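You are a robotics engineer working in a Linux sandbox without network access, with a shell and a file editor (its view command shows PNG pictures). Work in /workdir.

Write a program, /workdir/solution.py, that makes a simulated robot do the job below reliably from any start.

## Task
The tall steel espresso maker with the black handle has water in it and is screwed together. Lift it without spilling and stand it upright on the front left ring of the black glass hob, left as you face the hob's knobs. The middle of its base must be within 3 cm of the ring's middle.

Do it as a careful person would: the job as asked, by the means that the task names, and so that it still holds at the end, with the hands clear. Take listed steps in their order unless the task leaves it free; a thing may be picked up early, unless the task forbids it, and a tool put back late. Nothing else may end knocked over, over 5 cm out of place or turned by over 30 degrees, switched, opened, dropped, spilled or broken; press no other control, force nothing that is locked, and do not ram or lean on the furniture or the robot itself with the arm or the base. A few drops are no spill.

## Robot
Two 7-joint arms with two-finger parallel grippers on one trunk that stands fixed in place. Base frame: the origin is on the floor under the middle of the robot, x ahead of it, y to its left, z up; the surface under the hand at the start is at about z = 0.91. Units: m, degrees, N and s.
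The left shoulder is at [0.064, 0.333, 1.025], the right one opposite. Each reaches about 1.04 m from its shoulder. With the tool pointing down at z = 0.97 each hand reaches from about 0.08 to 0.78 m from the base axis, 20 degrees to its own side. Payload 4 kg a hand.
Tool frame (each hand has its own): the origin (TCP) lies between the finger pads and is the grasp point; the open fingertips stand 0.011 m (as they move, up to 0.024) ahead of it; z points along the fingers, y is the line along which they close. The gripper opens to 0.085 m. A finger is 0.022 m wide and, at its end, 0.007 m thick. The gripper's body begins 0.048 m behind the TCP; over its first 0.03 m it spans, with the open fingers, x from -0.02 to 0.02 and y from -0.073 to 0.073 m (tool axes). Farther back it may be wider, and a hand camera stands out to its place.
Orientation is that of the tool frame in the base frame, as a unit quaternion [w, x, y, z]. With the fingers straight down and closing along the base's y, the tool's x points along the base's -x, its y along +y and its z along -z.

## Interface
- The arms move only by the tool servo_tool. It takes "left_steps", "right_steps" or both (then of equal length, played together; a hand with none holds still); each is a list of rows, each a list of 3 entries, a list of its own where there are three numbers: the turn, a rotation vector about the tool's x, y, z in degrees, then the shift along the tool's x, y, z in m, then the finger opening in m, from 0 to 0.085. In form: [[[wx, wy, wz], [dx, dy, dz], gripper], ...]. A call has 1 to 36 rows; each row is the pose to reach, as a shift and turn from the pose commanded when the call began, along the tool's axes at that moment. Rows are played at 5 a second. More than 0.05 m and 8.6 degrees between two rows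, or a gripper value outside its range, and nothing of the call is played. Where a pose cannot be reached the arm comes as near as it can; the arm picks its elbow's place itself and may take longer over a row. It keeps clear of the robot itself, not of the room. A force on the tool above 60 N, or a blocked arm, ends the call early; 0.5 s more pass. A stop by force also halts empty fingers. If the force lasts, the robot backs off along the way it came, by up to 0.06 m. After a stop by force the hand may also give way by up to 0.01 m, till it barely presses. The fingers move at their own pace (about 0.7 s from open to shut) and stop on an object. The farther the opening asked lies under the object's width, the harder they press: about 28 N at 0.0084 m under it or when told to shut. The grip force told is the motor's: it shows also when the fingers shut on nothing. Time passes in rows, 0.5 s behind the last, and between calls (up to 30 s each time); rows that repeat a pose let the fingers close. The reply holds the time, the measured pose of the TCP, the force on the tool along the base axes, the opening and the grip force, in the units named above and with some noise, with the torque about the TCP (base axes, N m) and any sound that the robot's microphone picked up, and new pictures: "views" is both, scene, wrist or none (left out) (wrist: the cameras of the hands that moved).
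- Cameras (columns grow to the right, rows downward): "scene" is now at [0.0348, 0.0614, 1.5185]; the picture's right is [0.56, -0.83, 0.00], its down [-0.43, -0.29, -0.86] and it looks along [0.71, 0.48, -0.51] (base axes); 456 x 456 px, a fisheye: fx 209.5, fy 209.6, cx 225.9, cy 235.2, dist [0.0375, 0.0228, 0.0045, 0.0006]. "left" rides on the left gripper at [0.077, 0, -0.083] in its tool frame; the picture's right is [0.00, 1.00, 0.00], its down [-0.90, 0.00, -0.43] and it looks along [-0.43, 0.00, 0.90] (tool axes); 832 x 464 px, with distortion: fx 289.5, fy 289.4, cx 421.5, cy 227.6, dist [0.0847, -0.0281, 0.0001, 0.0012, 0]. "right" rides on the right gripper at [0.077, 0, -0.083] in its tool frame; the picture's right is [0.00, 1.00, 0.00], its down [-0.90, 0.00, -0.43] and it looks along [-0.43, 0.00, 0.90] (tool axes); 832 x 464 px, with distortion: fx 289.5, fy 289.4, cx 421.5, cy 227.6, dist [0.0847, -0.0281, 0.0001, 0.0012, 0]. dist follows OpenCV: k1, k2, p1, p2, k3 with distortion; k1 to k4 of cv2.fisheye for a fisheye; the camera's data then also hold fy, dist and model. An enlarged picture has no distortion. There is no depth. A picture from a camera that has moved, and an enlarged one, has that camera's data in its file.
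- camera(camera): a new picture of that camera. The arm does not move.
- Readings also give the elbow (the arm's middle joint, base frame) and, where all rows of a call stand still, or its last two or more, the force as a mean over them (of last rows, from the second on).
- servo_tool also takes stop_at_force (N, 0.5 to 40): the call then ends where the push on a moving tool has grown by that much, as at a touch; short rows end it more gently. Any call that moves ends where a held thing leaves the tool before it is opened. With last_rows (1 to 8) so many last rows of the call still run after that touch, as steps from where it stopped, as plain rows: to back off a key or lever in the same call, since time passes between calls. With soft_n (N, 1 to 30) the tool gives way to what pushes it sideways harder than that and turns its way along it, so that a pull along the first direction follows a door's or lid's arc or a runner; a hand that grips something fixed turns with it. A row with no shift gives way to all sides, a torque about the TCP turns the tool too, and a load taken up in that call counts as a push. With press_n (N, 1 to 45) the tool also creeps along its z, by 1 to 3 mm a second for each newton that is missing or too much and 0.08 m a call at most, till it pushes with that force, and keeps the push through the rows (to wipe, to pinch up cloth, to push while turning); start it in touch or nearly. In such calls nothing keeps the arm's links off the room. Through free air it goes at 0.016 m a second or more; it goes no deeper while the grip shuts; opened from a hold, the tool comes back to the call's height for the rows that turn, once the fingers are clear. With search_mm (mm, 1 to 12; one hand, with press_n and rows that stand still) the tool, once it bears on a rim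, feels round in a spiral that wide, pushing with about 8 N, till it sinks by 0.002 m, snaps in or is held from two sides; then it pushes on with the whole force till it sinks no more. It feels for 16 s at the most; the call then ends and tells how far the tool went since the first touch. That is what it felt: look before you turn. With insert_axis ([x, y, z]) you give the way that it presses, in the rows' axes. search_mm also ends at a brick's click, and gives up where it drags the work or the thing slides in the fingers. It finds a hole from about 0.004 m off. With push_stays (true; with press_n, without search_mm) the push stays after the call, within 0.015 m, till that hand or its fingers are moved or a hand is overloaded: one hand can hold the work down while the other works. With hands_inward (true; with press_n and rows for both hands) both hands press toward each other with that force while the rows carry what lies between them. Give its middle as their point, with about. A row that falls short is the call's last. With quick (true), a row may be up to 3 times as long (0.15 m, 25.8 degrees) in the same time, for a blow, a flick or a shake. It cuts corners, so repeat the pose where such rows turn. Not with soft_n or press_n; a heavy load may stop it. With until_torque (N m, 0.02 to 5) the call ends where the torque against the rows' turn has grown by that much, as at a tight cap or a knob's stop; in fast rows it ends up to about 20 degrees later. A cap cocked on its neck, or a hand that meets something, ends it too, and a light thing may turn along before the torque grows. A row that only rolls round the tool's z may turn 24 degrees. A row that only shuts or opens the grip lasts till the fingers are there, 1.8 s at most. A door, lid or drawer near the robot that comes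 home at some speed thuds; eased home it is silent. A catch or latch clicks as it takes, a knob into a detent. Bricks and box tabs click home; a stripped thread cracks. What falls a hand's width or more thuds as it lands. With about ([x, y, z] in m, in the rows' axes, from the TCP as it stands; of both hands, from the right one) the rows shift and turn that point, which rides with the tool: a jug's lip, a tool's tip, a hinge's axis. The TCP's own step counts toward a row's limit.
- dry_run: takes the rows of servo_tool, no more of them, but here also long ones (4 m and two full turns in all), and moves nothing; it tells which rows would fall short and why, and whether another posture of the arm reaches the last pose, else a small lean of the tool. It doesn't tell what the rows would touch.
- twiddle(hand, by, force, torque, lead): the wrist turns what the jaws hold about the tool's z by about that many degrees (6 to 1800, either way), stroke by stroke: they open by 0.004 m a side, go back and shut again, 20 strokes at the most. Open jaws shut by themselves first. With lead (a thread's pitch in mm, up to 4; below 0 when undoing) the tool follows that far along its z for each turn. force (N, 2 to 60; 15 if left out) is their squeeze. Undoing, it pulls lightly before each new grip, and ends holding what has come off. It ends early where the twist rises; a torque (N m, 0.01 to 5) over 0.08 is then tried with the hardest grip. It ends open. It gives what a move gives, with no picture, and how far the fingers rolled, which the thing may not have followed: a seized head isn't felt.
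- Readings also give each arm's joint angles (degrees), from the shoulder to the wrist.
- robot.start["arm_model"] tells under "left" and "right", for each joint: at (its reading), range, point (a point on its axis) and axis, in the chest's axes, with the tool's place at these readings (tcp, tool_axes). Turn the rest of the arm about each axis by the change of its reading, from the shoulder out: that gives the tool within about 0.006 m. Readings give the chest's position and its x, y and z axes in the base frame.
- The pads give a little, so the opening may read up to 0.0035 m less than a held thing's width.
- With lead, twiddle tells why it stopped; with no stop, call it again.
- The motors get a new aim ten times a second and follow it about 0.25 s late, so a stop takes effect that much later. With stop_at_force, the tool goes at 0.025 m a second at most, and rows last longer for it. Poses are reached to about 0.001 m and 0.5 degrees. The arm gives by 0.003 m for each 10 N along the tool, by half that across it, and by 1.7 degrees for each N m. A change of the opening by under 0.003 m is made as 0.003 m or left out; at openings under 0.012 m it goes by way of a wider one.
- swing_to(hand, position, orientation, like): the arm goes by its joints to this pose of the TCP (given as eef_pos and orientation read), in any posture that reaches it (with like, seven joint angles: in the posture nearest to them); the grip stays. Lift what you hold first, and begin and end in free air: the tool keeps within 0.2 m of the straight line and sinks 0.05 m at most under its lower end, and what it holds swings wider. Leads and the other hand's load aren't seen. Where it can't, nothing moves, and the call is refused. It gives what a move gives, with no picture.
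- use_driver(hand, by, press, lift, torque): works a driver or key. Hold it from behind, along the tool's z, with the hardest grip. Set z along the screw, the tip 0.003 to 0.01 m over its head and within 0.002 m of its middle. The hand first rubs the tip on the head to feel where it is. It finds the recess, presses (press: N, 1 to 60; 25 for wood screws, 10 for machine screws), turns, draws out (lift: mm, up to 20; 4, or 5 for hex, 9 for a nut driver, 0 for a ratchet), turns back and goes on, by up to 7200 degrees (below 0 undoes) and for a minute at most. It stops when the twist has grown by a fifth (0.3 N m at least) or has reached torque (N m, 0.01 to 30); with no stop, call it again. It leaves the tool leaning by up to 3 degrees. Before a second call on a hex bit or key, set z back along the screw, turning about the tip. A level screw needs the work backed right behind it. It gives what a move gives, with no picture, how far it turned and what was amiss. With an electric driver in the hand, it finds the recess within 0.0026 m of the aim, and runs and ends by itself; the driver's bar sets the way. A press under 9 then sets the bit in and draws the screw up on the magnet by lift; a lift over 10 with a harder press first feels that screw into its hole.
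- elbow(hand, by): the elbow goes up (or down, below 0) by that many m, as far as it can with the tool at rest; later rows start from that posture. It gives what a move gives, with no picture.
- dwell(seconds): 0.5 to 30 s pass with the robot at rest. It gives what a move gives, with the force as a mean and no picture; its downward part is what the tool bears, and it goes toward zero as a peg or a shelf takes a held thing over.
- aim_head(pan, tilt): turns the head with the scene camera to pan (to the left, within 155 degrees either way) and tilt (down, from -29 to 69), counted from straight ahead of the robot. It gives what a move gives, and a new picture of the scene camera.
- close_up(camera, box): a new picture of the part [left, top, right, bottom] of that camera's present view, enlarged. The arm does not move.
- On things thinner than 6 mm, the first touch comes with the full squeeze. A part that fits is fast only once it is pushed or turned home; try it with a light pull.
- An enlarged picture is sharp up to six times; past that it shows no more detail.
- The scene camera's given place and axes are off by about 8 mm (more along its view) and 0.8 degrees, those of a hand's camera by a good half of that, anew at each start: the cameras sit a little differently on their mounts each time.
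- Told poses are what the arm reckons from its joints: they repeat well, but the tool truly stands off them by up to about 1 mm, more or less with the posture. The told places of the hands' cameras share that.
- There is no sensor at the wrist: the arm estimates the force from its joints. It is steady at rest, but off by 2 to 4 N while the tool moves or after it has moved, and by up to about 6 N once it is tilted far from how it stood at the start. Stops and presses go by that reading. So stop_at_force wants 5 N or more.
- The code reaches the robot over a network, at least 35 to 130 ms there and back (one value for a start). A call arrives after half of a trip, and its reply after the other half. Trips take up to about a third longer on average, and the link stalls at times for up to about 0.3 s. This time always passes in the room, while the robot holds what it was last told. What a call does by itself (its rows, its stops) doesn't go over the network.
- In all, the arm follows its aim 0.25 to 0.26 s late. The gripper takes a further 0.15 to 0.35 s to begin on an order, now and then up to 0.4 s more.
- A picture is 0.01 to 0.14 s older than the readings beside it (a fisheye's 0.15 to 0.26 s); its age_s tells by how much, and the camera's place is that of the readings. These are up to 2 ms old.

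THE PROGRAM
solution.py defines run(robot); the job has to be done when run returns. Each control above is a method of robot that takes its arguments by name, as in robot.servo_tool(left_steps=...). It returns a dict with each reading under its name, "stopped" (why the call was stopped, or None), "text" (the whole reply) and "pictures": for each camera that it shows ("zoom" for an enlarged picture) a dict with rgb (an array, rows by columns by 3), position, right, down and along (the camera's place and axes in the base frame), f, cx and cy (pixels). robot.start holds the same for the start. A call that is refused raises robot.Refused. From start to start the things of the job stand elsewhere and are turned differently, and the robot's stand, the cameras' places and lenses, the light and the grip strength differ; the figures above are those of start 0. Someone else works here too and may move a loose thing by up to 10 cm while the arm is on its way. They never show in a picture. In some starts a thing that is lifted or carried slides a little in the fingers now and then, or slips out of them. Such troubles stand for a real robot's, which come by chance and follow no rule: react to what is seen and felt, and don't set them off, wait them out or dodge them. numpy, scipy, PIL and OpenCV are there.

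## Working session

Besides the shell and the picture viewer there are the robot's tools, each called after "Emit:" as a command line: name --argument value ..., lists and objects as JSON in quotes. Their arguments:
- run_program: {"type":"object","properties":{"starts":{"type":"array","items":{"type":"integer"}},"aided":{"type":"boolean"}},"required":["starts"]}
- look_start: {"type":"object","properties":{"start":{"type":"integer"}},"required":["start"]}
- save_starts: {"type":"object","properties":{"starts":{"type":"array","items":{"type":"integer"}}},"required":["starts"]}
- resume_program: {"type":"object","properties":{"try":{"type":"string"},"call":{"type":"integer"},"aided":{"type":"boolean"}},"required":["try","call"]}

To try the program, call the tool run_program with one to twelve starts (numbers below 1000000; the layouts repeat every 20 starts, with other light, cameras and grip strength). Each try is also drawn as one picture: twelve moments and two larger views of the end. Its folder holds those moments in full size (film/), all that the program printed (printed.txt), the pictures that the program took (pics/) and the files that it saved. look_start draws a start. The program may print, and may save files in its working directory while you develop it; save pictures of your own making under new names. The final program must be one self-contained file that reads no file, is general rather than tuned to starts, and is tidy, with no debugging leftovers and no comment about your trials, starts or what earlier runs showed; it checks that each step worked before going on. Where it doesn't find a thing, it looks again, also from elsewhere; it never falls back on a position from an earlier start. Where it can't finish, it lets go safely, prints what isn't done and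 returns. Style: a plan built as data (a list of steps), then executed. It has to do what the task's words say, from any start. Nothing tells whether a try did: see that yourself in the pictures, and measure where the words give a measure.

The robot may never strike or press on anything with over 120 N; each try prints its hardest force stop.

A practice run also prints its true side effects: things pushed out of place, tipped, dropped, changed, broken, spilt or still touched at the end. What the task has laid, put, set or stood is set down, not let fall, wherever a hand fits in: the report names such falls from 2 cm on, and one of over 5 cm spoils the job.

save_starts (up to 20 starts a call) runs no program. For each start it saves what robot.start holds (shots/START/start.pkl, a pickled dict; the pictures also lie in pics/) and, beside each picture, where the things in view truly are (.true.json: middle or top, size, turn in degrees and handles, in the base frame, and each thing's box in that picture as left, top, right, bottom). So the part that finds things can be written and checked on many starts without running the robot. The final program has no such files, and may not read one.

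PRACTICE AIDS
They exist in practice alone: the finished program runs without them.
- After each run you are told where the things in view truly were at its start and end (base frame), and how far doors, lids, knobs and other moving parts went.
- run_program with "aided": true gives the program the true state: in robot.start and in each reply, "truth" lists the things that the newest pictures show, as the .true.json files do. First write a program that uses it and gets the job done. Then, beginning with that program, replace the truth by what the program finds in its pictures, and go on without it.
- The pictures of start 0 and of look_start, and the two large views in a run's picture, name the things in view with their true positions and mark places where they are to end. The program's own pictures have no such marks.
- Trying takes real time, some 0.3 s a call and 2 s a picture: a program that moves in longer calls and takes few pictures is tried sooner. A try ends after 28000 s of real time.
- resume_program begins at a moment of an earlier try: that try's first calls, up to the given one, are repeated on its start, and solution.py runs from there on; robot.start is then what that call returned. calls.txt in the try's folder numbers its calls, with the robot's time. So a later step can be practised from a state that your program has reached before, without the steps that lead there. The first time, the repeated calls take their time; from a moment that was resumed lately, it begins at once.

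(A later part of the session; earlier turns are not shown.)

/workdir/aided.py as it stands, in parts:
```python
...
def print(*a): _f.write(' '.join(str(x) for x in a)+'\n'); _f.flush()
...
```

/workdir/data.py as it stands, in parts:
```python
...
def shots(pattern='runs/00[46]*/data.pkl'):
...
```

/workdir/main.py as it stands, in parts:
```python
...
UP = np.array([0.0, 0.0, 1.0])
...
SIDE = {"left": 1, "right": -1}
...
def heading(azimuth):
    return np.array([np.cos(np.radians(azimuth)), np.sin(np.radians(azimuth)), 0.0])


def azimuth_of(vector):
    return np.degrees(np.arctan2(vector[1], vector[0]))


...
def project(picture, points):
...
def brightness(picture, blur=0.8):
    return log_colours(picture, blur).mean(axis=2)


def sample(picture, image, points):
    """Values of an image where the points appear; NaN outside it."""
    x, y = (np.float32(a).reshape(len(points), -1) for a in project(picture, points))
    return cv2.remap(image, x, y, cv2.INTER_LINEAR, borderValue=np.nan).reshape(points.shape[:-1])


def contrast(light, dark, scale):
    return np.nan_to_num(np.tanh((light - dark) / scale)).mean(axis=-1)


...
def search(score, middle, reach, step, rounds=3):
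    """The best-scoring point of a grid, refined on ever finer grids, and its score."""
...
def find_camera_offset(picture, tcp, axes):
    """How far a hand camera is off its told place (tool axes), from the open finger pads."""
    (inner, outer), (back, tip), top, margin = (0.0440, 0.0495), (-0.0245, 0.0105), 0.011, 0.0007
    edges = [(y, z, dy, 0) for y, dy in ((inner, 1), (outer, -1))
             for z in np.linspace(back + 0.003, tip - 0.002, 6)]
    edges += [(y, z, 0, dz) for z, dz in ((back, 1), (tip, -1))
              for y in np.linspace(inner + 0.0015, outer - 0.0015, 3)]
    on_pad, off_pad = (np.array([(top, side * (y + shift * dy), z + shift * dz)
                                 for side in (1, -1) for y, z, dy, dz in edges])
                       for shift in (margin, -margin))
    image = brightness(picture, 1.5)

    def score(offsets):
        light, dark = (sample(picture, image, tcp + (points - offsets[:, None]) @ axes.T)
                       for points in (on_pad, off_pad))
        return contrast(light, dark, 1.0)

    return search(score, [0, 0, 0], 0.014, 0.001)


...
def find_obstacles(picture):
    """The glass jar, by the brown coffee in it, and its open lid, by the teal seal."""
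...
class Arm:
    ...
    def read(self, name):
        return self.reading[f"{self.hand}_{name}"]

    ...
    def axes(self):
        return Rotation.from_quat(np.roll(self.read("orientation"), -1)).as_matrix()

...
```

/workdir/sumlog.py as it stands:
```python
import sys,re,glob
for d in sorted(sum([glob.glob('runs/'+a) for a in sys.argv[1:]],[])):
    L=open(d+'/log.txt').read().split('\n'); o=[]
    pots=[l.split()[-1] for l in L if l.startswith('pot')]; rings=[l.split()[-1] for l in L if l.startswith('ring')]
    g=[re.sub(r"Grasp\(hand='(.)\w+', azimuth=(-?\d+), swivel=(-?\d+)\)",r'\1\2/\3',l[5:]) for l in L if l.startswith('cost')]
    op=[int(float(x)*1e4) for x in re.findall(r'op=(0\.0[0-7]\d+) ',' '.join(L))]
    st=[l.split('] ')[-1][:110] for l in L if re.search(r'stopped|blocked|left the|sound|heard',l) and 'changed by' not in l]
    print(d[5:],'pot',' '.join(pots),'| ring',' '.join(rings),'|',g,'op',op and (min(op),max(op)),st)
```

```bash
cd /workdir; grep -v '^    ' runs/008_start117/log.txt | head -12 | cut -c1-160; python3 sumlog.py '008*' | cut -c1-200; for d in runs/00[78]*; do echo $d $(grep '^pot' $d/log.txt | sed -n '1p;6p' | cut -d' ' -f2,3) $(grep -A1 'STEP set down' $d/log.txt | tail -1 | cut -d' ' -f8-10) $(grep -A1 'STEP grip' $d/log.txt | tail -1 | cut -d' ' -f10); done; cat runs/008_start113/calls.txt | tail -5 | cut -c1-200
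```

```text
STEP raise the hands
STEP clear the view
STEP survey the hob
pot [0.7381, -0.122] 0.90
ring [0.6812, 0.151] 0.94
ring [0.6825, -0.2805] 0.94
obstacle [0.8432, 0.0428] 0.22
obstacle [0.8, 0.1548] 0.38
survey [0.7381, -0.122, 0.912] -93 Grasp(hand='left', azimuth=-35, swivel=0)
STEP measure the ring
STEP back off
STEP clear the view
008_start100 pot 0.91 0.90 0.91 0.91 0.90 0.78 0.34 0.90 | ring 0.91 0.85 0.81 0.56 | ['l-25/50 6.34 l-25/50 6.34'] op (756, 756) []
008_start104 pot 0.90 0.90 0.81 0.79 0.84 0.77 0.33 0.89 | ring 0.90 0.86 0.84 0.58 | ['r-30/0 1.45 r-30/0 1.45'] op (752, 752) []
008_start105 pot 0.89 0.91 0.86 0.83 0.88 0.82 0.22 0.89 | ring 0.92 0.90 0.71 0.45 | ['r-15/10 6.87 r-20/20 5.90'] op (745, 745) []
008_start106 pot 0.86 0.89 0.89 0.88 0.86 0.72 0.35 0.92 | ring 0.92 0.93 0.78 0.45 | ['l-35/0 2.10 l-35/10 0.80'] op (748, 748) []
008_start107 pot 0.87 0.87 0.83 0.82 0.80 0.77 0.19 0.87 | ring 0.88 0.90 0.82 0.48 | ['l-35/-20 2.76 l-30/-20 2.11'] op (747, 763) []
008_start108 pot 0.87 0.91 0.89 0.91 0.86 0.80 0.20 0.86 | ring 0.91 0.87 0.77 0.56 | ['r-10/40 12.75 r-10/30 8.28'] op (751, 751) []
008_start110 pot 0.88 0.85 0.81 0.80 0.82 0.78 0.23 0.87 | ring 0.89 0.91 0.88 0.53 | ['r-30/0 1.45 r-30/0 1.45'] op (757, 757) []
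008_start111 pot 0.85 0.91 0.90 0.88 0.88 0.79 0.30 0.87 | ring 0.91 0.89 0.82 0.55 | ['r-25/0 4.04 r-20/0 3.40'] op (756, 756) []
008_start113 pot 0.82 0.87 0.77 0.74 0.72 0.62 0.21 0.89 | ring 0.96 0.89 0.81 0.59 | ['r-30/0 2.35 r-30/0 2.35'] op (752, 752) []
008_start115 pot 0.85 0.84 0.92 0.85 0.87 0.63 0.12 0.89 | ring 0.89 0.87 0.67 0.49 | ['l-25/50 4.75 l-30/10 1.20'] op (756, 756) []
008_start116 pot 0.83 0.84 0.74 0.75 0.73 0.80 0.26 0.87 | ring 0.92 0.91 0.75 0.55 | ['r-35/0 1.79 r-35/0 1.79'] op (747, 747) []
008_start117 pot 0.90 0.90 0.90 0.90 0.90 0.90 0.90 0.90 | ring 0.94 0.94 0.94 0.94 0.94 0.94 0.94 0.94 0.94 0.94 0.94 0.94 0.94 0.94 0.94 0.94 | [] op [] []
runs/007_start41 [0.8825, -0.16] [0.8724, -0.1705] [0.744, 0.1098, 1.0161] 1.0161]
runs/007_start52 [0.9302, -0.0643] [0.9115, -0.0705] [0.7433, 0.1043, 1.0159] 1.0159]
runs/007_start63 [0.9013, -0.2053] [0.9117, -0.2064] [0.7441, 0.1572, 1.0166] 1.0165]
runs/007_start74 [0.841, -0.2555] [0.862, -0.2649] [0.6926, 0.1584, 1.0169] 1.0168]
runs/008_start100 [0.9053, 0.0278] [0.9121, 0.0259] [0.7447, 0.1557, 1.0151] 1.0149]
runs/008_start104 [0.8487, -0.248] [0.8617, -0.2302] [0.6951, 0.1612, 1.0157] 1.0157]
runs/008_start105 [0.9077, -0.2162] [0.9121, -0.221] [0.7438, 0.1593, 1.0162] 1.0164]
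runs/008_start106 [0.8568, 0.0231] [0.8619, 0.022] [0.6954, 0.1075, 1.0164] 1.0166]
runs/008_start107 [0.7707, -0.17] [0.7767, -0.1709] [0.6908, 0.1077, 1.0557] 1.0158]
runs/008_start108 [0.9232, -0.1102] [0.911, -0.114] [0.7445, 0.2051, 1.0164] 1.0162]
runs/008_start110 [0.8495, -0.2173] [0.8613, -0.216] [0.6913, 0.1559, 1.0165] 1.0161]
runs/008_start111 [0.829, -0.1123] [0.8497, -0.1223] [0.7438, 0.1589, 1.0168] 1.0165]
runs/008_start113 [0.8475, -0.2069] [0.8579, -0.2101] [0.6969, 0.2089, 1.0162] 1.016]
runs/008_start115 [0.896, -0.0052] [0.8624, 0.0054] [0.6955, 0.1057, 1.016] 1.0156]
runs/008_start116 [0.862, -0.2625] [0.8617, -0.2729] [0.6934, 0.1594, 1.0165] 1.0168]
runs/008_start117 [0.7381, -0.122] [0.7375, -0.122]
36 72.8 s camera
37 76.0 s servo_tool
38 78.2 s servo_tool
39 80.4 s servo_tool
40 80.5 s camera
```

```bash
cd /workdir; sed -n '/STEP grip/,$p' runs/008_start107/log.txt | cut -c1-330; cat > sh2.py <<'E'
import sys,pickle,cv2,numpy as np
# sh2.py out cols scale run:i,j ...
out,cols,sc=sys.argv[1],int(sys.argv[2]),float(sys.argv[3]); ims=[]
for a in sys.argv[4:]:
    r,ns=a.split(':'); D=pickle.load(open(f'runs/{r}/shots.pkl','rb'))
    for n in map(int,ns.split(',')):
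        i=cv2.imdecode(D[n]['pic']['rgb'],1)[...,::-1].copy(); i=(255*(i/255.)**0.75).astype(np.uint8)
        i=cv2.resize(i,None,fx=sc,fy=sc,interpolation=cv2.INTER_AREA)
        cv2.putText(i,f"{r} {n} {D[n]['step']}",(3,12),0,0.45,(0,255,255),1); ims.append(i)
h=max(i.shape[0] for i in ims); w=max(i.shape[1] for i in ims)
G=np.zeros(((len(ims)+cols-1)//cols*h,cols*w,3),np.uint8)
for k,i in enumerate(ims): G[k//cols*h:k//cols*h+i.shape[0],k%cols*w:k%cols*w+i.shape[1]]=i
cv2.imwrite(out,G)
E
python3 sh2.py pics/a.png 3 0.6 008_start107:8,9,10,11,12,13
```

```text
STEP grip
    servo_tool 46.20 left [0.774, -0.1681, 1.0158] [54, 58, 37, 82, 10, -38, -38] el 1.25 F [-1.2, 0.7, 0.7] op=0.0747 35.90  
    pic 9 left 
STEP lift
    servo_tool 48.40 left [0.7739, -0.1685, 1.0553] [54, 53, 36, 80, 14, -33, -39] el 1.27 F [0.5, 1.6, -7.9] op=0.0747 36.30  
    pic 10 left 
STEP carry to the ring
    servo_tool 52.00 left [0.6896, 0.0128, 1.0563] [48, 40, 39, 115, 24, -60, -35] el 1.35 F [-0.9, 0.4, -7.4] op=0.0763 34.70  
    pic 11 left 
    servo_tool 54.10 left [0.6906, 0.1076, 1.0559] [36, 39, 42, 119, 36, -72, -38] el 1.35 F [0.0, 0.3, -6.6] op=0.0763 35.00  
    pic 12 left 
STEP set down
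    servo_tool 55.70 left [0.6908, 0.1077, 1.0557] [35, 39, 42, 119, 36, -72, -38] el 1.35 F [0.4, 0.5, -3.1] op=0.0763 34.40 stopped in row 5 (left hand): the force on the tool changed by as much as was asked; the commanded pose now lies on the row's line, as far along as the tool got 
    pic 13 left 
STEP let go
    servo_tool 57.80 left [0.6908, 0.1074, 1.0553] [36, 39, 42, 119, 36, -72, -38] el 1.35 F [0.5, 0.1, 1.3] op=0.0853 0.00  
STEP withdraw
    servo_tool 60.00 left [0.6168, 0.1595, 1.0554] [31, 34, 44, 133, 43, -83, -31] el 1.37 F [1.3, 0.1, 0.1] op=0.0853 0.10  
    servo_tool 61.80 left [0.5598, 0.1995, 1.1821] [35, 4, 50, 132, 64, -58, -42] el 1.44 F [-0.4, 1.0, 0.5] op=0.0853 0.10  
STEP check the result
    pic 14 left 
offset [-0.0002, 0.003, 0.0022] 0.56
pot [0.6909, 0.1084] 0.87
ring [0.6934, 0.104] 0.48
```

View /workdir/pics/a.png

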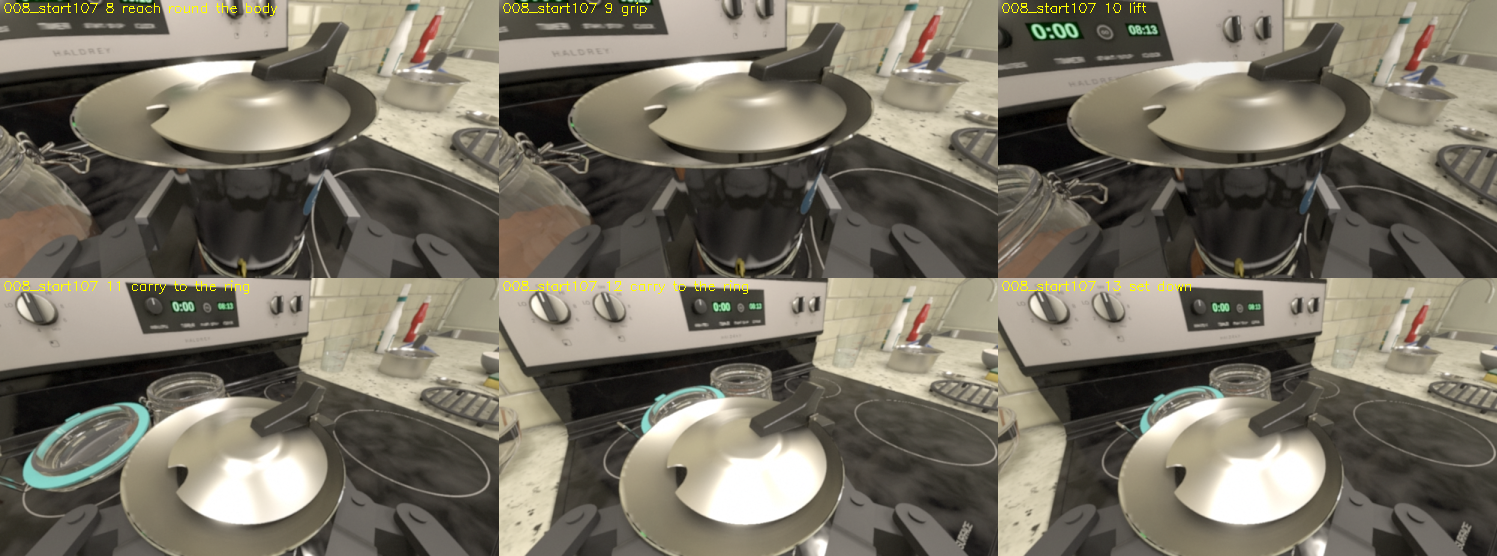

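```bash
cd /workdir; cat > load.py <<'E'
import pickle,glob,cv2,numpy as np
exec(open('main.py').read())
def note(*a): pass
def shots(pattern):
    for f in sorted(glob.glob('runs/'+pattern+'/shots.pkl')):
        best={}
        for i,s in enumerate(pickle.load(open(f,'rb'))):
            p=s['pic']; p['rgb']=cv2.imdecode(p['rgb'],1); h=s['cam']; s['run']=f.split('/')[1]; s['i']=i
            if h in SIDE:
                s['tcp']=np.array(s['state'][h+'_eef_pos']); s['axes']=Rotation.from_quat(np.roll(s['state'][h+'_orientation'],-1)).as_matrix()
                if h not in best: best[h]=find_camera_offset(p,s['tcp'],s['axes'])[0]
                p['position']=p['position']+s['axes']@best[h]
            yield s
E
cat > mk.py <<'E'
from load import *
L=[s for s in shots('00[78]*') if s['step'] in ('reach round the body','lift','carry to the ring','set down')]
pickle.dump(L,open('held.pkl','wb')); print(len(L))
E
python3 mk.py; cat > t9.py <<'E'
from load import *
import time
L=pickle.load(open('held.pkl','rb'))
def find_rim(picture,middle):
    image=brightness(picture,2.0)
    edges=np.tanh(np.hypot(*np.gradient(image))/0.04)
    circle=0.049*np.array([heading(a) for a in range(0,360,6)])
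    def score(P): return np.nan_to_num(sample(picture,edges,P[:,None]+circle)).mean(1)
    return search(score,middle-0.02*UP,[0.012,0.012,0.03],0.001,2)
last=None; t=time.time()
for s in L:
    az=azimuth_of(s['axes'][:,2]); m=s['tcp']+0.004*heading(az)+0.068*UP
    p,q=find_rim(s['pic'],m); d=p-m
    if s['run']!=last: print('\n',s['run'][4:],end=' '); last=s['run']
    print('(%d,%d,%d|%.2f)'%(round(1000*d@heading(az)),round(1000*d@heading(az+90)),round(1000*d[2]),q),end=' ')
print((time.time()-t)/len(L))
E
python3 t9.py
```

```text
102

 start41 (-1,5,-1|0.89) (-2,6,-1|0.84) (-2,5,-2|0.88) (-1,6,-1|0.90) (-2,5,-1|0.89) (-2,6,-1|0.84) (-1,6,-2|0.83) 
 start52 (-1,7,-1|0.78) (0,7,-2|0.74) (-1,8,-2|0.74) (-4,2,-1|0.66) (-1,6,-1|0.72) (0,7,-2|0.76) 
 start63 (-3,8,-2|0.88) (-2,7,-2|0.82) (-2,7,-2|0.84) (-1,7,-2|0.88) (-2,7,-2|0.90) (-1,6,-2|0.81) (-2,7,-3|0.84) 
 start74 (-3,5,-1|0.87) (-3,5,-2|0.81) (-4,5,-2|0.81) (-4,5,-2|0.84) (-5,5,-2|0.90) (-4,5,-2|0.88) (-4,5,-2|0.80) (-4,5,-2|0.82) 
 start100 (-3,6,0|0.91) (-3,6,0|0.82) (-3,6,0|0.83) (-3,7,0|0.86) (-3,6,0|0.87) (-3,6,0|0.88) 
 start104 (-4,5,0|0.87) (-3,6,-1|0.82) (-3,6,-1|0.80) (-3,6,-1|0.85) (-4,7,0|0.81) (-3,6,0|0.84) (-3,6,-1|0.79) (-3,6,-1|0.80) 
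 start105 (-1,5,-2|0.84) (-2,6,-2|0.81) (-2,6,-2|0.82) (-2,6,-2|0.85) (-2,7,-2|0.85) (-2,6,-2|0.81) (-1,6,-2|0.78) (-1,6,-2|0.81) 
 start106 (-4,5,-2|0.87) (-4,5,-2|0.81) (-3,5,-2|0.81) (-3,5,-2|0.85) (-3,5,-2|0.88) 
 start107 (-2,5,-2|0.91) (-1,6,-3|0.84) (-6,6,-40|0.83) (-6,6,-42|0.79) (-6,6,-41|0.80) 
 start108 (0,7,-1|0.83) (0,7,-1|0.82) (0,6,-2|0.80) (-1,7,-2|0.80) (-3,4,-1|0.67) (1,7,-2|0.73) (0,6,-2|0.77) 
 start110 (-1,6,-2|0.87) (-2,6,-2|0.84) (-2,6,-2|0.82) (-3,5,-2|0.86) (-3,6,-2|0.90) (-2,5,-2|0.77) (-2,5,-2|0.84) 
 start111 (-3,6,0|0.88) (-2,6,-1|0.81) (-3,6,-1|0.84) (-2,7,-1|0.86) (-2,6,0|0.84) (-1,6,-1|0.78) (-2,6,-1|0.81) 
 start113 (-3,7,2|0.64) (-4,8,2|0.66) (14,0,-8|0.67) (14,-1,-8|0.68) (13,1,-7|0.67) (13,1,-7|0.68) (13,1,-7|0.66) (13,1,-7|0.66) 
 start115 (-1,6,-3|0.84) (-1,6,-2|0.80) (-2,6,-2|0.81) (-2,6,-3|0.82) (-2,6,-2|0.87) 
 start116 (-3,5,-2|0.85) (-2,5,-3|0.80) (-3,5,-2|0.82) (-3,6,-3|0.81) (-3,5,-3|0.87) (-3,6,-2|0.90) (-3,4,-3|0.79) (-3,5,-2|0.85) 0.14171534192328358
```

```bash
cd /workdir; grep '^offset\|^pot' runs/008_start113/log.txt | tr '\n' ';'; echo; grep -h '^offset' runs/00[78]*/log.txt | awk '{print $NF}' | sort | tr '\n' ' '; python3 sh2.py pics/a.png 3 0.6 008_start113:2,3,7,8,10,12
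```

```text
pot [0.8475, -0.2069] 0.82;offset [-0.0076, -0.0022, 0.0157] 0.37;pot [0.8625, -0.2119] 0.87;offset [-0.0074, -0.001, 0.014] 0.37;pot [0.8616, -0.2149] 0.77;offset [-0.0072, -0.0014, 0.0118] 0.38;pot [0.8593, -0.2114] 0.74;pot [0.8596, -0.2108] 0.72;offset [-0.0074, -0.0016, 0.0126] 0.40;pot [0.8579, -0.2101] 0.62;pot [0.8792, -0.2103] 0.21;pot [0.7036, 0.2073] 0.89;
0.37 0.37 0.38 0.40 0.45 0.46 0.48 0.48 0.49 0.49 0.49 0.50 0.52 0.52 0.52 0.52 0.53 0.53 0.53 0.53 0.54 0.54 0.55 0.55 0.55 0.55 0.55 0.55 0.56 0.56 0.56 0.56 0.57 0.57 0.57 0.58 0.58 0.58 0.58 0.58 0.58 0.58 0.58 0.59 0.59 0.59 0.59 0.59 0.59 0.59 0.59 0.60 0.60 0.60 0.61 0.61 0.61 0.61 
```

View /workdir/pics/a.png

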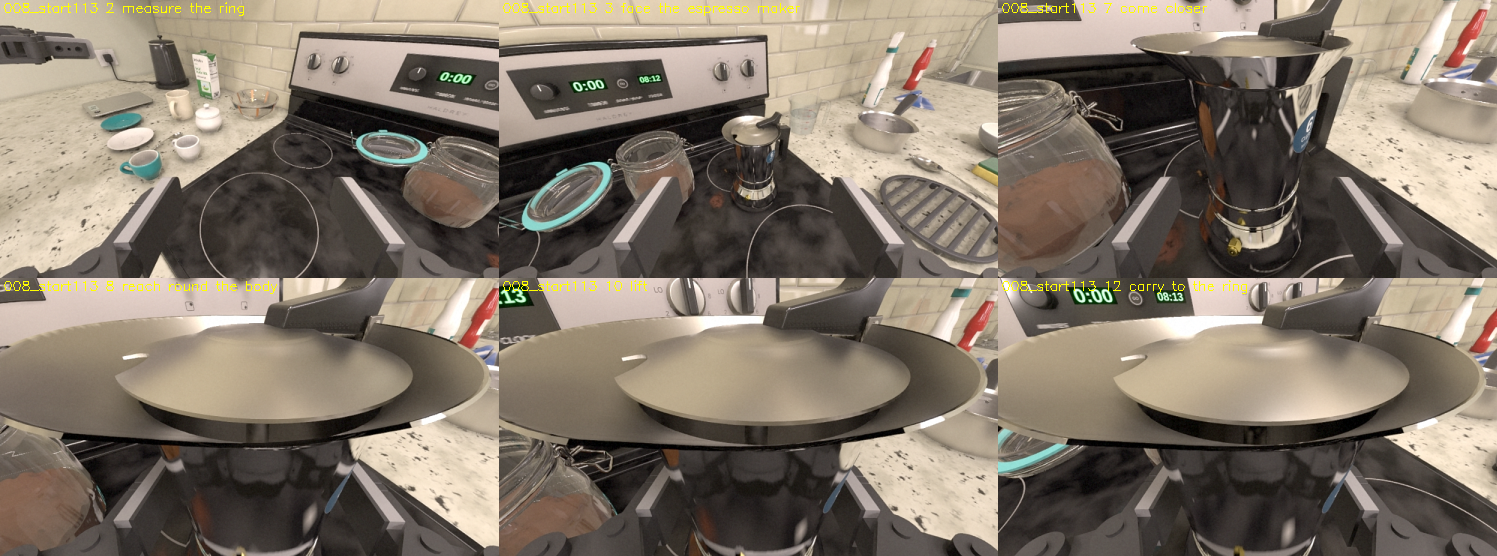

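```bash
cd /workdir; cat > t10.py <<'E'
from load import *
src=open('main.py').read().replace('return search(score, [0, 0, 0], 0.014, 0.001)','return search(score, [0, 0, 0], [0.02,0.012,0.03], 0.001)'); ns={}; exec(src,ns)
ims=[]
for run in ('008_start113','008_start107'):
  for s in pickle.load(open(f'runs/{run}/shots.pkl','rb'))[2:8]:
    p=s['pic']; p['rgb']=cv2.imdecode(p['rgb'],1); h=s['cam']
    tcp=np.array(s['state'][h+'_eef_pos']); axes=Rotation.from_quat(np.roll(s['state'][h+'_orientation'],-1)).as_matrix()
    o,q=ns['find_camera_offset'](p,tcp,axes); print(run,np.round(o*1000,1),round(q,2))
  I=cv2.resize(p['rgb'],None,fx=3,fy=3,interpolation=cv2.INTER_CUBIC); I=(255*(I/255.)**0.7).astype(np.uint8)
  for sd in (1,-1):
    P=np.array([(0.011,sd*y,z) for y,z in((0.044,-0.0245),(0.0495,-0.0245),(0.0495,0.0105),(0.044,0.0105))])
    x,y=project(p,tcp+(P-o)@axes.T); cv2.polylines(I,[np.int32(np.stack([x,y],1)*3+1)],True,(255,0,0),1)
  ims.append(I[780:1330,500:2050])
cv2.imwrite('pics/a.png',np.vstack(ims)[...,::-1])
E
python3 t10.py
```

```text
008_start113 [-7.8 -2.2 18.2] 0.54
008_start113 [-7.6 -1.2 18.4] 0.5
008_start113 [-7.4 -1.  18.4] 0.65
008_start113 [-7.2 -1.4 18.2] 0.63
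008_start113 [-7.6 -1.2 18.2] 0.64
008_start113 [-7.4 -1.6 18.6] 0.61
008_start107 [-0.4  2.6  2. ] 0.53
008_start107 [0.  3.2 2. ] 0.49
008_start107 [-0.2  3.2  2. ] 0.54
008_start107 [-0.2  3.   2.3] 0.55
008_start107 [-0.6  2.8  2. ] 0.55
008_start107 [-0.4  3.   2.2] 0.55
```

View /workdir/pics/a.png

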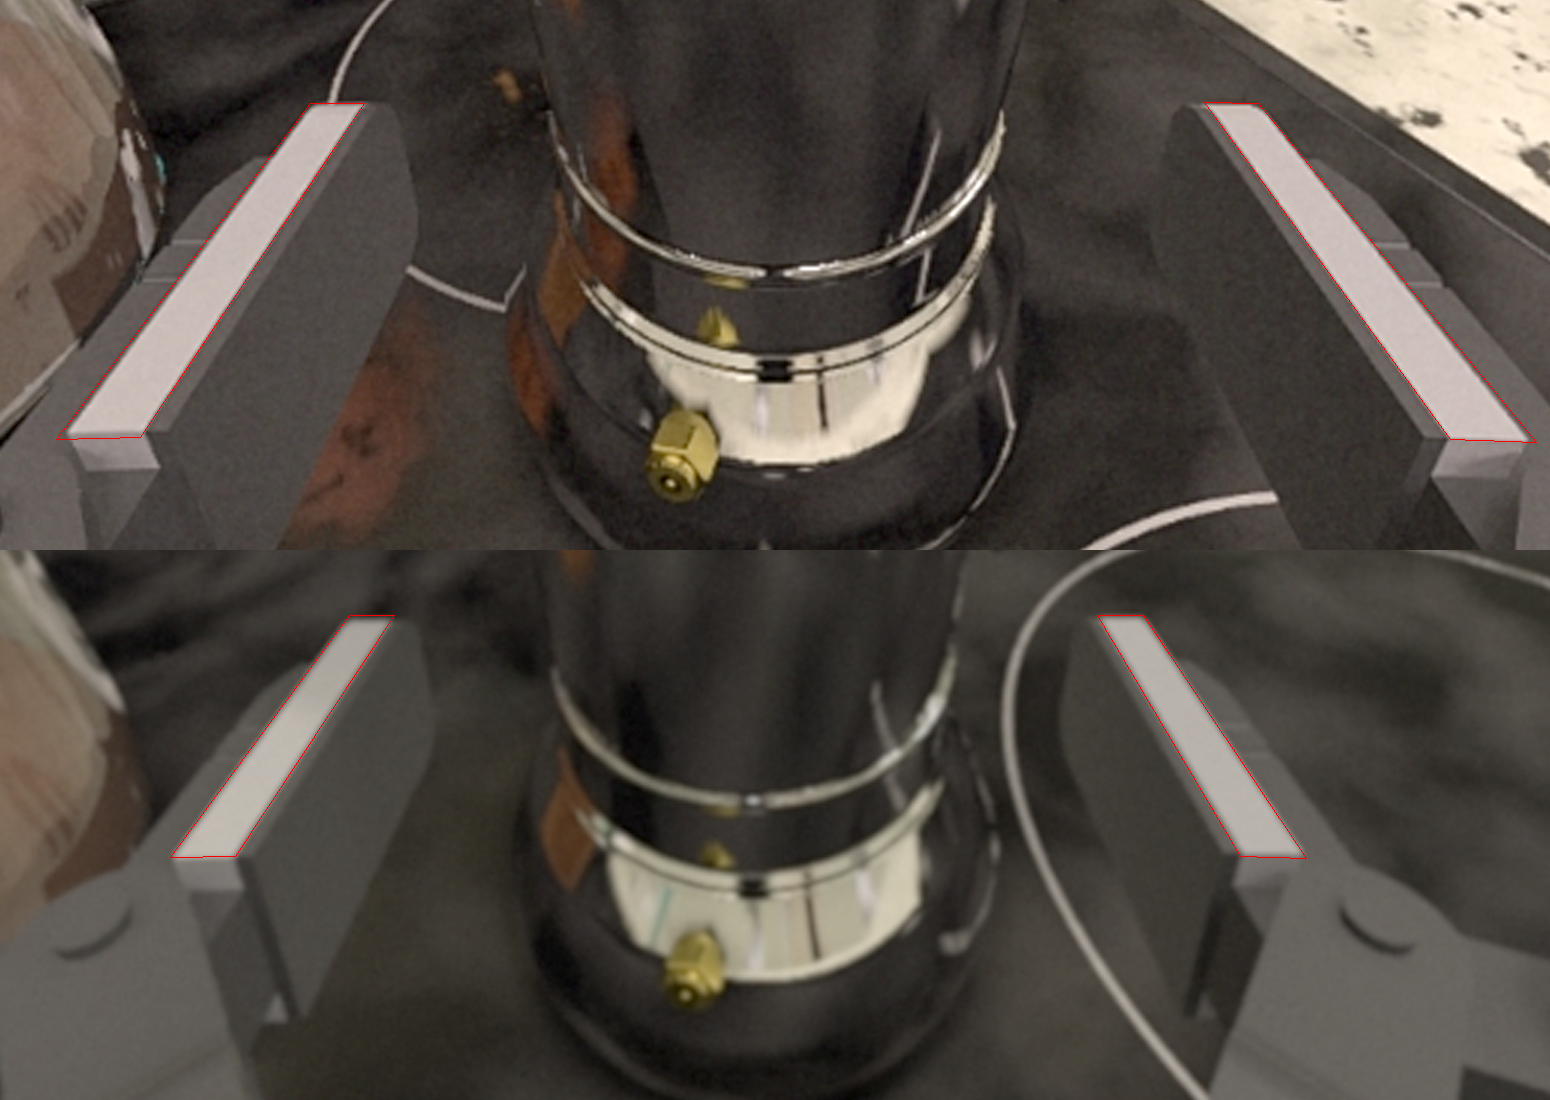

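```bash
cd /workdir; sed -i 's/return search(score, \[0, 0, 0\], 0.014, 0.001)/return search(score, [0, 0, 0], [0.02, 0.013, 0.032], 0.001)/' main.py
cat > mk.py <<'E'
from load import *
L=list(shots('00[78]*'))
L=[s for s in L if s['run']!='008_start117' or s['i']<2]
pickle.dump(L,open('held.pkl','wb')); print(len(L))
E
python3 mk.py; cat > t11.py <<'E'
from load import *
import re
L=pickle.load(open('held.pkl','rb'))
def find_rim(picture,middle,reach):
    edges=np.tanh(np.hypot(*np.gradient(brightness(picture,2.0)))/0.04)
    circle=0.049*np.array([heading(a) for a in range(0,360,6)])
    return search(lambda P:np.nan_to_num(sample(picture,edges,P[:,None]+circle)).mean(1),middle,reach,0.001,2)
Q=[]
def note(*a):
    if a[0]=='obstacle': Q.append(a[2])
last=None; neg=[]; pos=[]
for s in L:
    if s['run']!=last:
        print('\n',s['run'][4:],end=' '); last=s['run']; T=open('runs/'+last+'/log.txt').read()
        P=re.findall(r'^pot \[(.*?)\]',T,re.M); pot=np.array(eval(P[min(4,len(P)-1)]))
    if s['i'] in (1,3,4,6):
        Q.clear(); o=find_obstacles(s['pic']); print('|',*['%d,%d'%tuple(100*(x.place[:2]-pot-d)) for x,d in zip(o,([0.098,0.168],[0.062,0.275]))],'(%.2f %.2f)'%tuple(Q),end=' ')
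    if s['step'] in ('come closer','reach round the body'):
        m=s['tcp']+0.004*heading(azimuth_of(s['axes'][:,2]))+0.067*UP
        (neg if s['step']=='come closer' else pos).append(round(find_rim(s['pic'],m,[0.012,0.012,0.005])[1],2))
print('\nneg',np.sort(neg)[-12:],'pos',np.sort(pos))
E
python3 t11.py
```

```text
254

 start41 Traceback (most recent call last):
  File "/workdir/t11.py", line 17, in <module>
    Q.clear(); o=find_obstacles(s['pic']); print('|',*['%d,%d'%tuple(100*(x.place[:2]-pot-d)) for x,d in zip(o,([0.098,0.168],[0.062,0.275]))],'(%.2f %.2f)'%tuple(Q),end=' ')
                                                                                                                                               ~~~~~~~~~~~~~^~~~~~~~~
TypeError: not enough arguments for format string
```

```bash
cd /workdir; sed -i "s/^Q=\[\]/Q=[]; HOB_AREA=([0.80,-0.05],[0.30,0.42])/; s/'(%.2f %.2f)'%tuple(Q)/np.round(Q,2)/" t11.py; sed -i 's/^from load import \*/import load\nfrom load import */; s/^last=None; neg/load.note=note; load.HOB_AREA=HOB_AREA\nlast=None; neg/' t11.py; python3 t11.py
```

```text
 start41 | 1,1 2,2 [0.2  0.36] | 2,0 0,0 [0.19 0.37] | 0,0 0,2 [0.19 0.27] | -1,-1 3,3 [0.19 0.13] 
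 start52 | 2,0 3,1 [0.2  0.31] | 3,0 0,0 [0.18 0.29] | -2,-1 3,1 [0.18 0.2 ] | -1,-1 4,3 [0.18 0.15] 
 start63 | 0,0 0,0 [0.19 0.39] | 0,0 0,0 [0.2  0.34] | -1,0 0,1 [0.18 0.24] | -2,-1 2,2 [0.18 0.17] 
 start74 | -1,0 -1,0 [0.19 0.35] | -7,-9 0,0 [0.12 0.38] | 0,0 3,0 [0.19 0.18] | 0,0 [0.19 0.05] 
 start100 | 0,0 0,0 [0.2  0.26] | 2,0 0,0 [0.2  0.32] | 0,0 1,1 [0.19 0.21] | 0,0 [0.18 0.08] 
 start104 | 0,-1 0,-1 [0.19 0.35] | 3,0 0,0 [0.17 0.37] | 0,0 2,1 [0.19 0.21] | 0,0 [0.18 0.07] 
 start105 | 0,0 0,1 [0.19 0.38] | 3,0 0,0 [0.18 0.36] | -2,0 0,1 [0.18 0.26] | -2,-1 3,3 [0.19 0.1 ] 
 start106 | 0,0 0,0 [0.18 0.25] | -2,11 [0.07 0.32] | 0,0 3,1 [0.19 0.18] | 0,0 [0.18 0.06] 
 start107 | 0,0 0,0 [0.21 0.36] | -3,10 [0.07 0.38] | 0,0 2,0 [0.2  0.19] | 0,0 [0.19 0.06] 
 start108 | 0,0 1,0 [0.19 0.37] | 2,0 0,0 [0.18 0.35] | -2,-1 3,1 [0.17 0.23] | -1,-1 3,3 [0.17 0.16] 
 start110 | -1,0 -1,0 [0.18 0.36] | 5,2 0,0 [0.09 0.38] | 0,0 2,0 [0.17 0.23] | 0,0 [0.17 0.06] 
 start111 | -2,0 -1,0 [0.2  0.37] | 4,0 1,0 [0.16 0.37] | 0,0 4,1 [0.19 0.24] | 0,0 -8,-34 [0.19 0.08] 
 start113 | 0,0 0,0 [0.18 0.38] | 4,0 1,0 [0.14 0.37] | 1,0 6,1 [0.18 0.18] | 1,0 [0.18 0.07] 
 start115 | 4,0 4,0 [0.18 0.26] | 3,0 0,0 [0.16 0.32] | -2,-1 1,0 [0.18 0.2 ] | -1,-1 [0.17 0.08] 
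 start116 | 0,0 1,1 [0.19 0.38] | 3,0 0,0 [0.12 0.39] | 0,0 3,0 [0.19 0.21] | 0,0 [0.19 0.05] 
 start117 | 0,0 0,0 [0.22 0.38] 
neg [0.77 0.77 0.77 0.78 0.79 0.79 0.79 0.79 0.79 0.81 0.82 0.84] pos [0.62 0.78 0.83 0.84 0.84 0.85 0.87 0.87 0.87 0.87 0.88 0.88 0.89 0.91
 0.91]
```

```bash
cd /workdir; cat > t12.py <<'E'
from load import *
L=pickle.load(open('held.pkl','rb'))
def find_rim(picture,middle,reach,mode):
    gy,gx=np.gradient(brightness(picture,2.0))
    circle=np.array([heading(a) for a in range(0,360,8)])
    def score(P):
        pts=P[:,None]+R*circle
        x,y=project(picture,pts); tx,ty=np.roll(x,1,1)-np.roll(x,-1,1),np.roll(y,1,1)-np.roll(y,-1,1); n=np.hypot(tx,ty)
        a,b=sample(picture,gx,pts),sample(picture,gy,pts)
        return contrast(np.abs(a*ty-b*tx)/n,3*np.abs(a*tx+b*ty)/n,0.04)
    return search(score,middle,reach,0.001,2)
for R in (0.049,0.050):
  neg=[];pos=[];last=None
  for s in L:
    if s['step'] in ('come closer','reach round the body','carry to the ring') and (s['step'][1]!='a' or s['i']==12):
        az=azimuth_of(s['axes'][:,2]); m=s['tcp']+0.004*heading(az)+0.068*UP
        if s['step']=='come closer':
            if s['i']!=5: neg.append(round(find_rim(s['pic'],m-0.02*UP,[0.012,0.012,0.028],0)[1],2))
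        else:
            p,q=find_rim(s['pic'],m-0.02*UP,[0.012,0.012,0.028],0); d=p-m; pos.append('(%d,%d,%d|%.2f)'%(round(1000*d@heading(az)),round(1000*d@heading(az+90)),round(1000*d[2]),q))
  print(R,'neg',np.sort(neg)[-8:],*pos)
E
time python3 t12.py
```

```text
0.049 neg [0.15 0.16 0.18 0.18 0.19 0.2  0.22 0.23] (-1,5,-2|0.55) (-1,6,-2|0.57) (13,-9,8|0.38) (5,3,-2|0.18) (0,7,-2|0.52) (-2,7,-2|0.55) (15,-1,-14|0.44) (-4,5,-2|0.53) (-3,6,-1|0.58) (-3,6,-1|0.51) (-3,5,0|0.52) (-2,6,-1|0.53) (-3,6,-2|0.48) (-1,6,-2|0.59) (15,0,-13|0.64) (-3,5,-2|0.57) (-2,5,-2|0.66) (2,8,-45|0.37) (0,6,-1|0.52) (0,7,-2|0.55) (-1,5,-2|0.59) (-2,5,-2|0.51) (-2,6,0|0.63) (-2,6,-1|0.56) (-2,10,2|0.29) (-3,12,2|0.33) (-2,6,-3|0.53) (15,-1,-14|0.56) (16,-1,-14|0.47) (-3,5,-3|0.51)
0.05 neg [0.15 0.16 0.18 0.2  0.2  0.23 0.25 0.27] (1,6,-2|0.49) (1,6,-2|0.57) (13,-9,8|0.38) (14,-3,-11|0.18) (1,7,-3|0.57) (0,8,-3|0.53) (-3,5,-2|0.53) (-1,5,-3|0.50) (-1,6,-1|0.58) (-2,6,-1|0.52) (-2,6,-1|0.49) (-1,6,-1|0.53) (-1,6,-2|0.46) (1,6,-2|0.59) (-2,5,-2|0.64) (-1,5,-2|0.56) (-1,5,-3|0.67) (4,9,-47|0.37) (2,6,-1|0.52) (2,7,-2|0.55) (1,6,-2|0.59) (0,5,-2|0.50) (-1,6,0|0.62) (0,6,-1|0.56) (9,3,-7|0.27) (-2,12,2|0.33) (-1,6,-3|0.50) (-1,6,-3|0.54) (-2,5,-3|0.49) (-1,5,-3|0.52)
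real	0m30.609s
user	0m30.025s
sys	0m0.489s
```

```bash
cd /workdir; cat > t12.py <<'E'
from load import *
L=pickle.load(open('held.pkl','rb'))
def find_top(picture,middle,reach,handle):
    down,right=np.gradient(brightness(picture,BL))
    circle=np.array([heading(a) for a in range(0,360,8)])
    outlines=np.array([0.0495*circle-0.006*heading(handle),0.0405*circle-0.0065*UP])
    def score(P):
        pts=P[:,None,None]+outlines
        x,y=(np.roll(a,1,-1)-np.roll(a,-1,-1) for a in project(picture,pts)); n=np.hypot(x,y)
        a,b=sample(picture,right,pts),sample(picture,down,pts)
        return contrast(np.abs(a*y-b*x)/n,K*np.abs(a*x+b*y)/n,0.03).mean(1)
    return search(score,middle,reach,0.001,2)
for BL,K in ((2.0,2),(3.0,2)):
  neg=[];pos=[];last=None
  for s in L:
    if s['step']=='reach round the body': az0=azimuth_of(s['axes'][:,2])
    if s['step'] in ('come closer','reach round the body','carry to the ring') and (s['step'][1]!='a' or s['i']==12):
        az=azimuth_of(s['axes'][:,2]); m=s['tcp']+0.004*heading(az)+0.068*UP
        if s['step']=='come closer':
            if s['i']!=5: neg.append(round(find_top(s['pic'],m-0.02*UP,[0.008,0.008,0.028],-94)[1],2))
        else:
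            p,q=find_top(s['pic'],m-0.02*UP,[0.008,0.008,0.028],-94+az-az0); d=p-m; pos.append('(%d,%d,%d|%.2f)'%(round(1000*d@heading(az)),round(1000*d@heading(az+90)),round(1000*d[2]),q))
  print(BL,K,'neg',np.sort(neg)[-8:],*pos)
E
time python3 t12.py
```

```text
2.0 2 neg [0.13 0.15 0.15 0.16 0.17 0.18 0.22 0.23] (1,0,-2|0.64) (1,0,-2|0.63) (1,1,-1|0.38) (2,0,-1|0.36) (1,1,-3|0.59) (1,1,-3|0.58) (0,0,-2|0.58) (1,0,-2|0.60) (1,0,0|0.68) (0,1,-1|0.62) (0,0,-1|0.58) (1,0,-1|0.57) (0,-1,-2|0.59) (1,0,-2|0.63) (0,0,-2|0.70) (1,0,-2|0.68) (2,0,-2|0.66) (-2,1,-42|0.49) (2,0,-1|0.58) (2,1,-2|0.57) (2,0,-2|0.66) (1,-1,-2|0.59) (0,1,0|0.62) (1,1,-1|0.64) (3,0,1|0.45) (2,-1,2|0.31) (1,1,-3|0.66) (1,0,-3|0.64) (1,0,-3|0.61) (1,0,-3|0.63)
3.0 2 neg [0.14 0.15 0.15 0.16 0.17 0.18 0.22 0.24] (1,0,-2|0.57) (1,0,-2|0.59) (2,2,-1|0.36) (2,1,-1|0.35) (1,1,-3|0.57) (0,1,-3|0.54) (0,0,-2|0.54) (1,0,-2|0.55) (0,0,-1|0.69) (0,1,0|0.63) (0,0,-1|0.57) (1,1,-1|0.56) (1,0,-2|0.50) (1,0,-2|0.59) (0,0,-2|0.69) (2,0,-2|0.64) (2,0,-3|0.65) (-2,1,-43|0.44) (2,0,-1|0.56) (1,1,-2|0.54) (2,0,-2|0.61) (1,-1,-2|0.57) (0,1,0|0.61) (1,0,-1|0.64) (4,0,1|0.43) (3,-1,0|0.33) (1,1,-3|0.64) (1,0,-3|0.62) (1,0,-3|0.56) (1,0,-3|0.60)
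real	0m35.434s
user	0m28.394s
sys	0m6.869s
```

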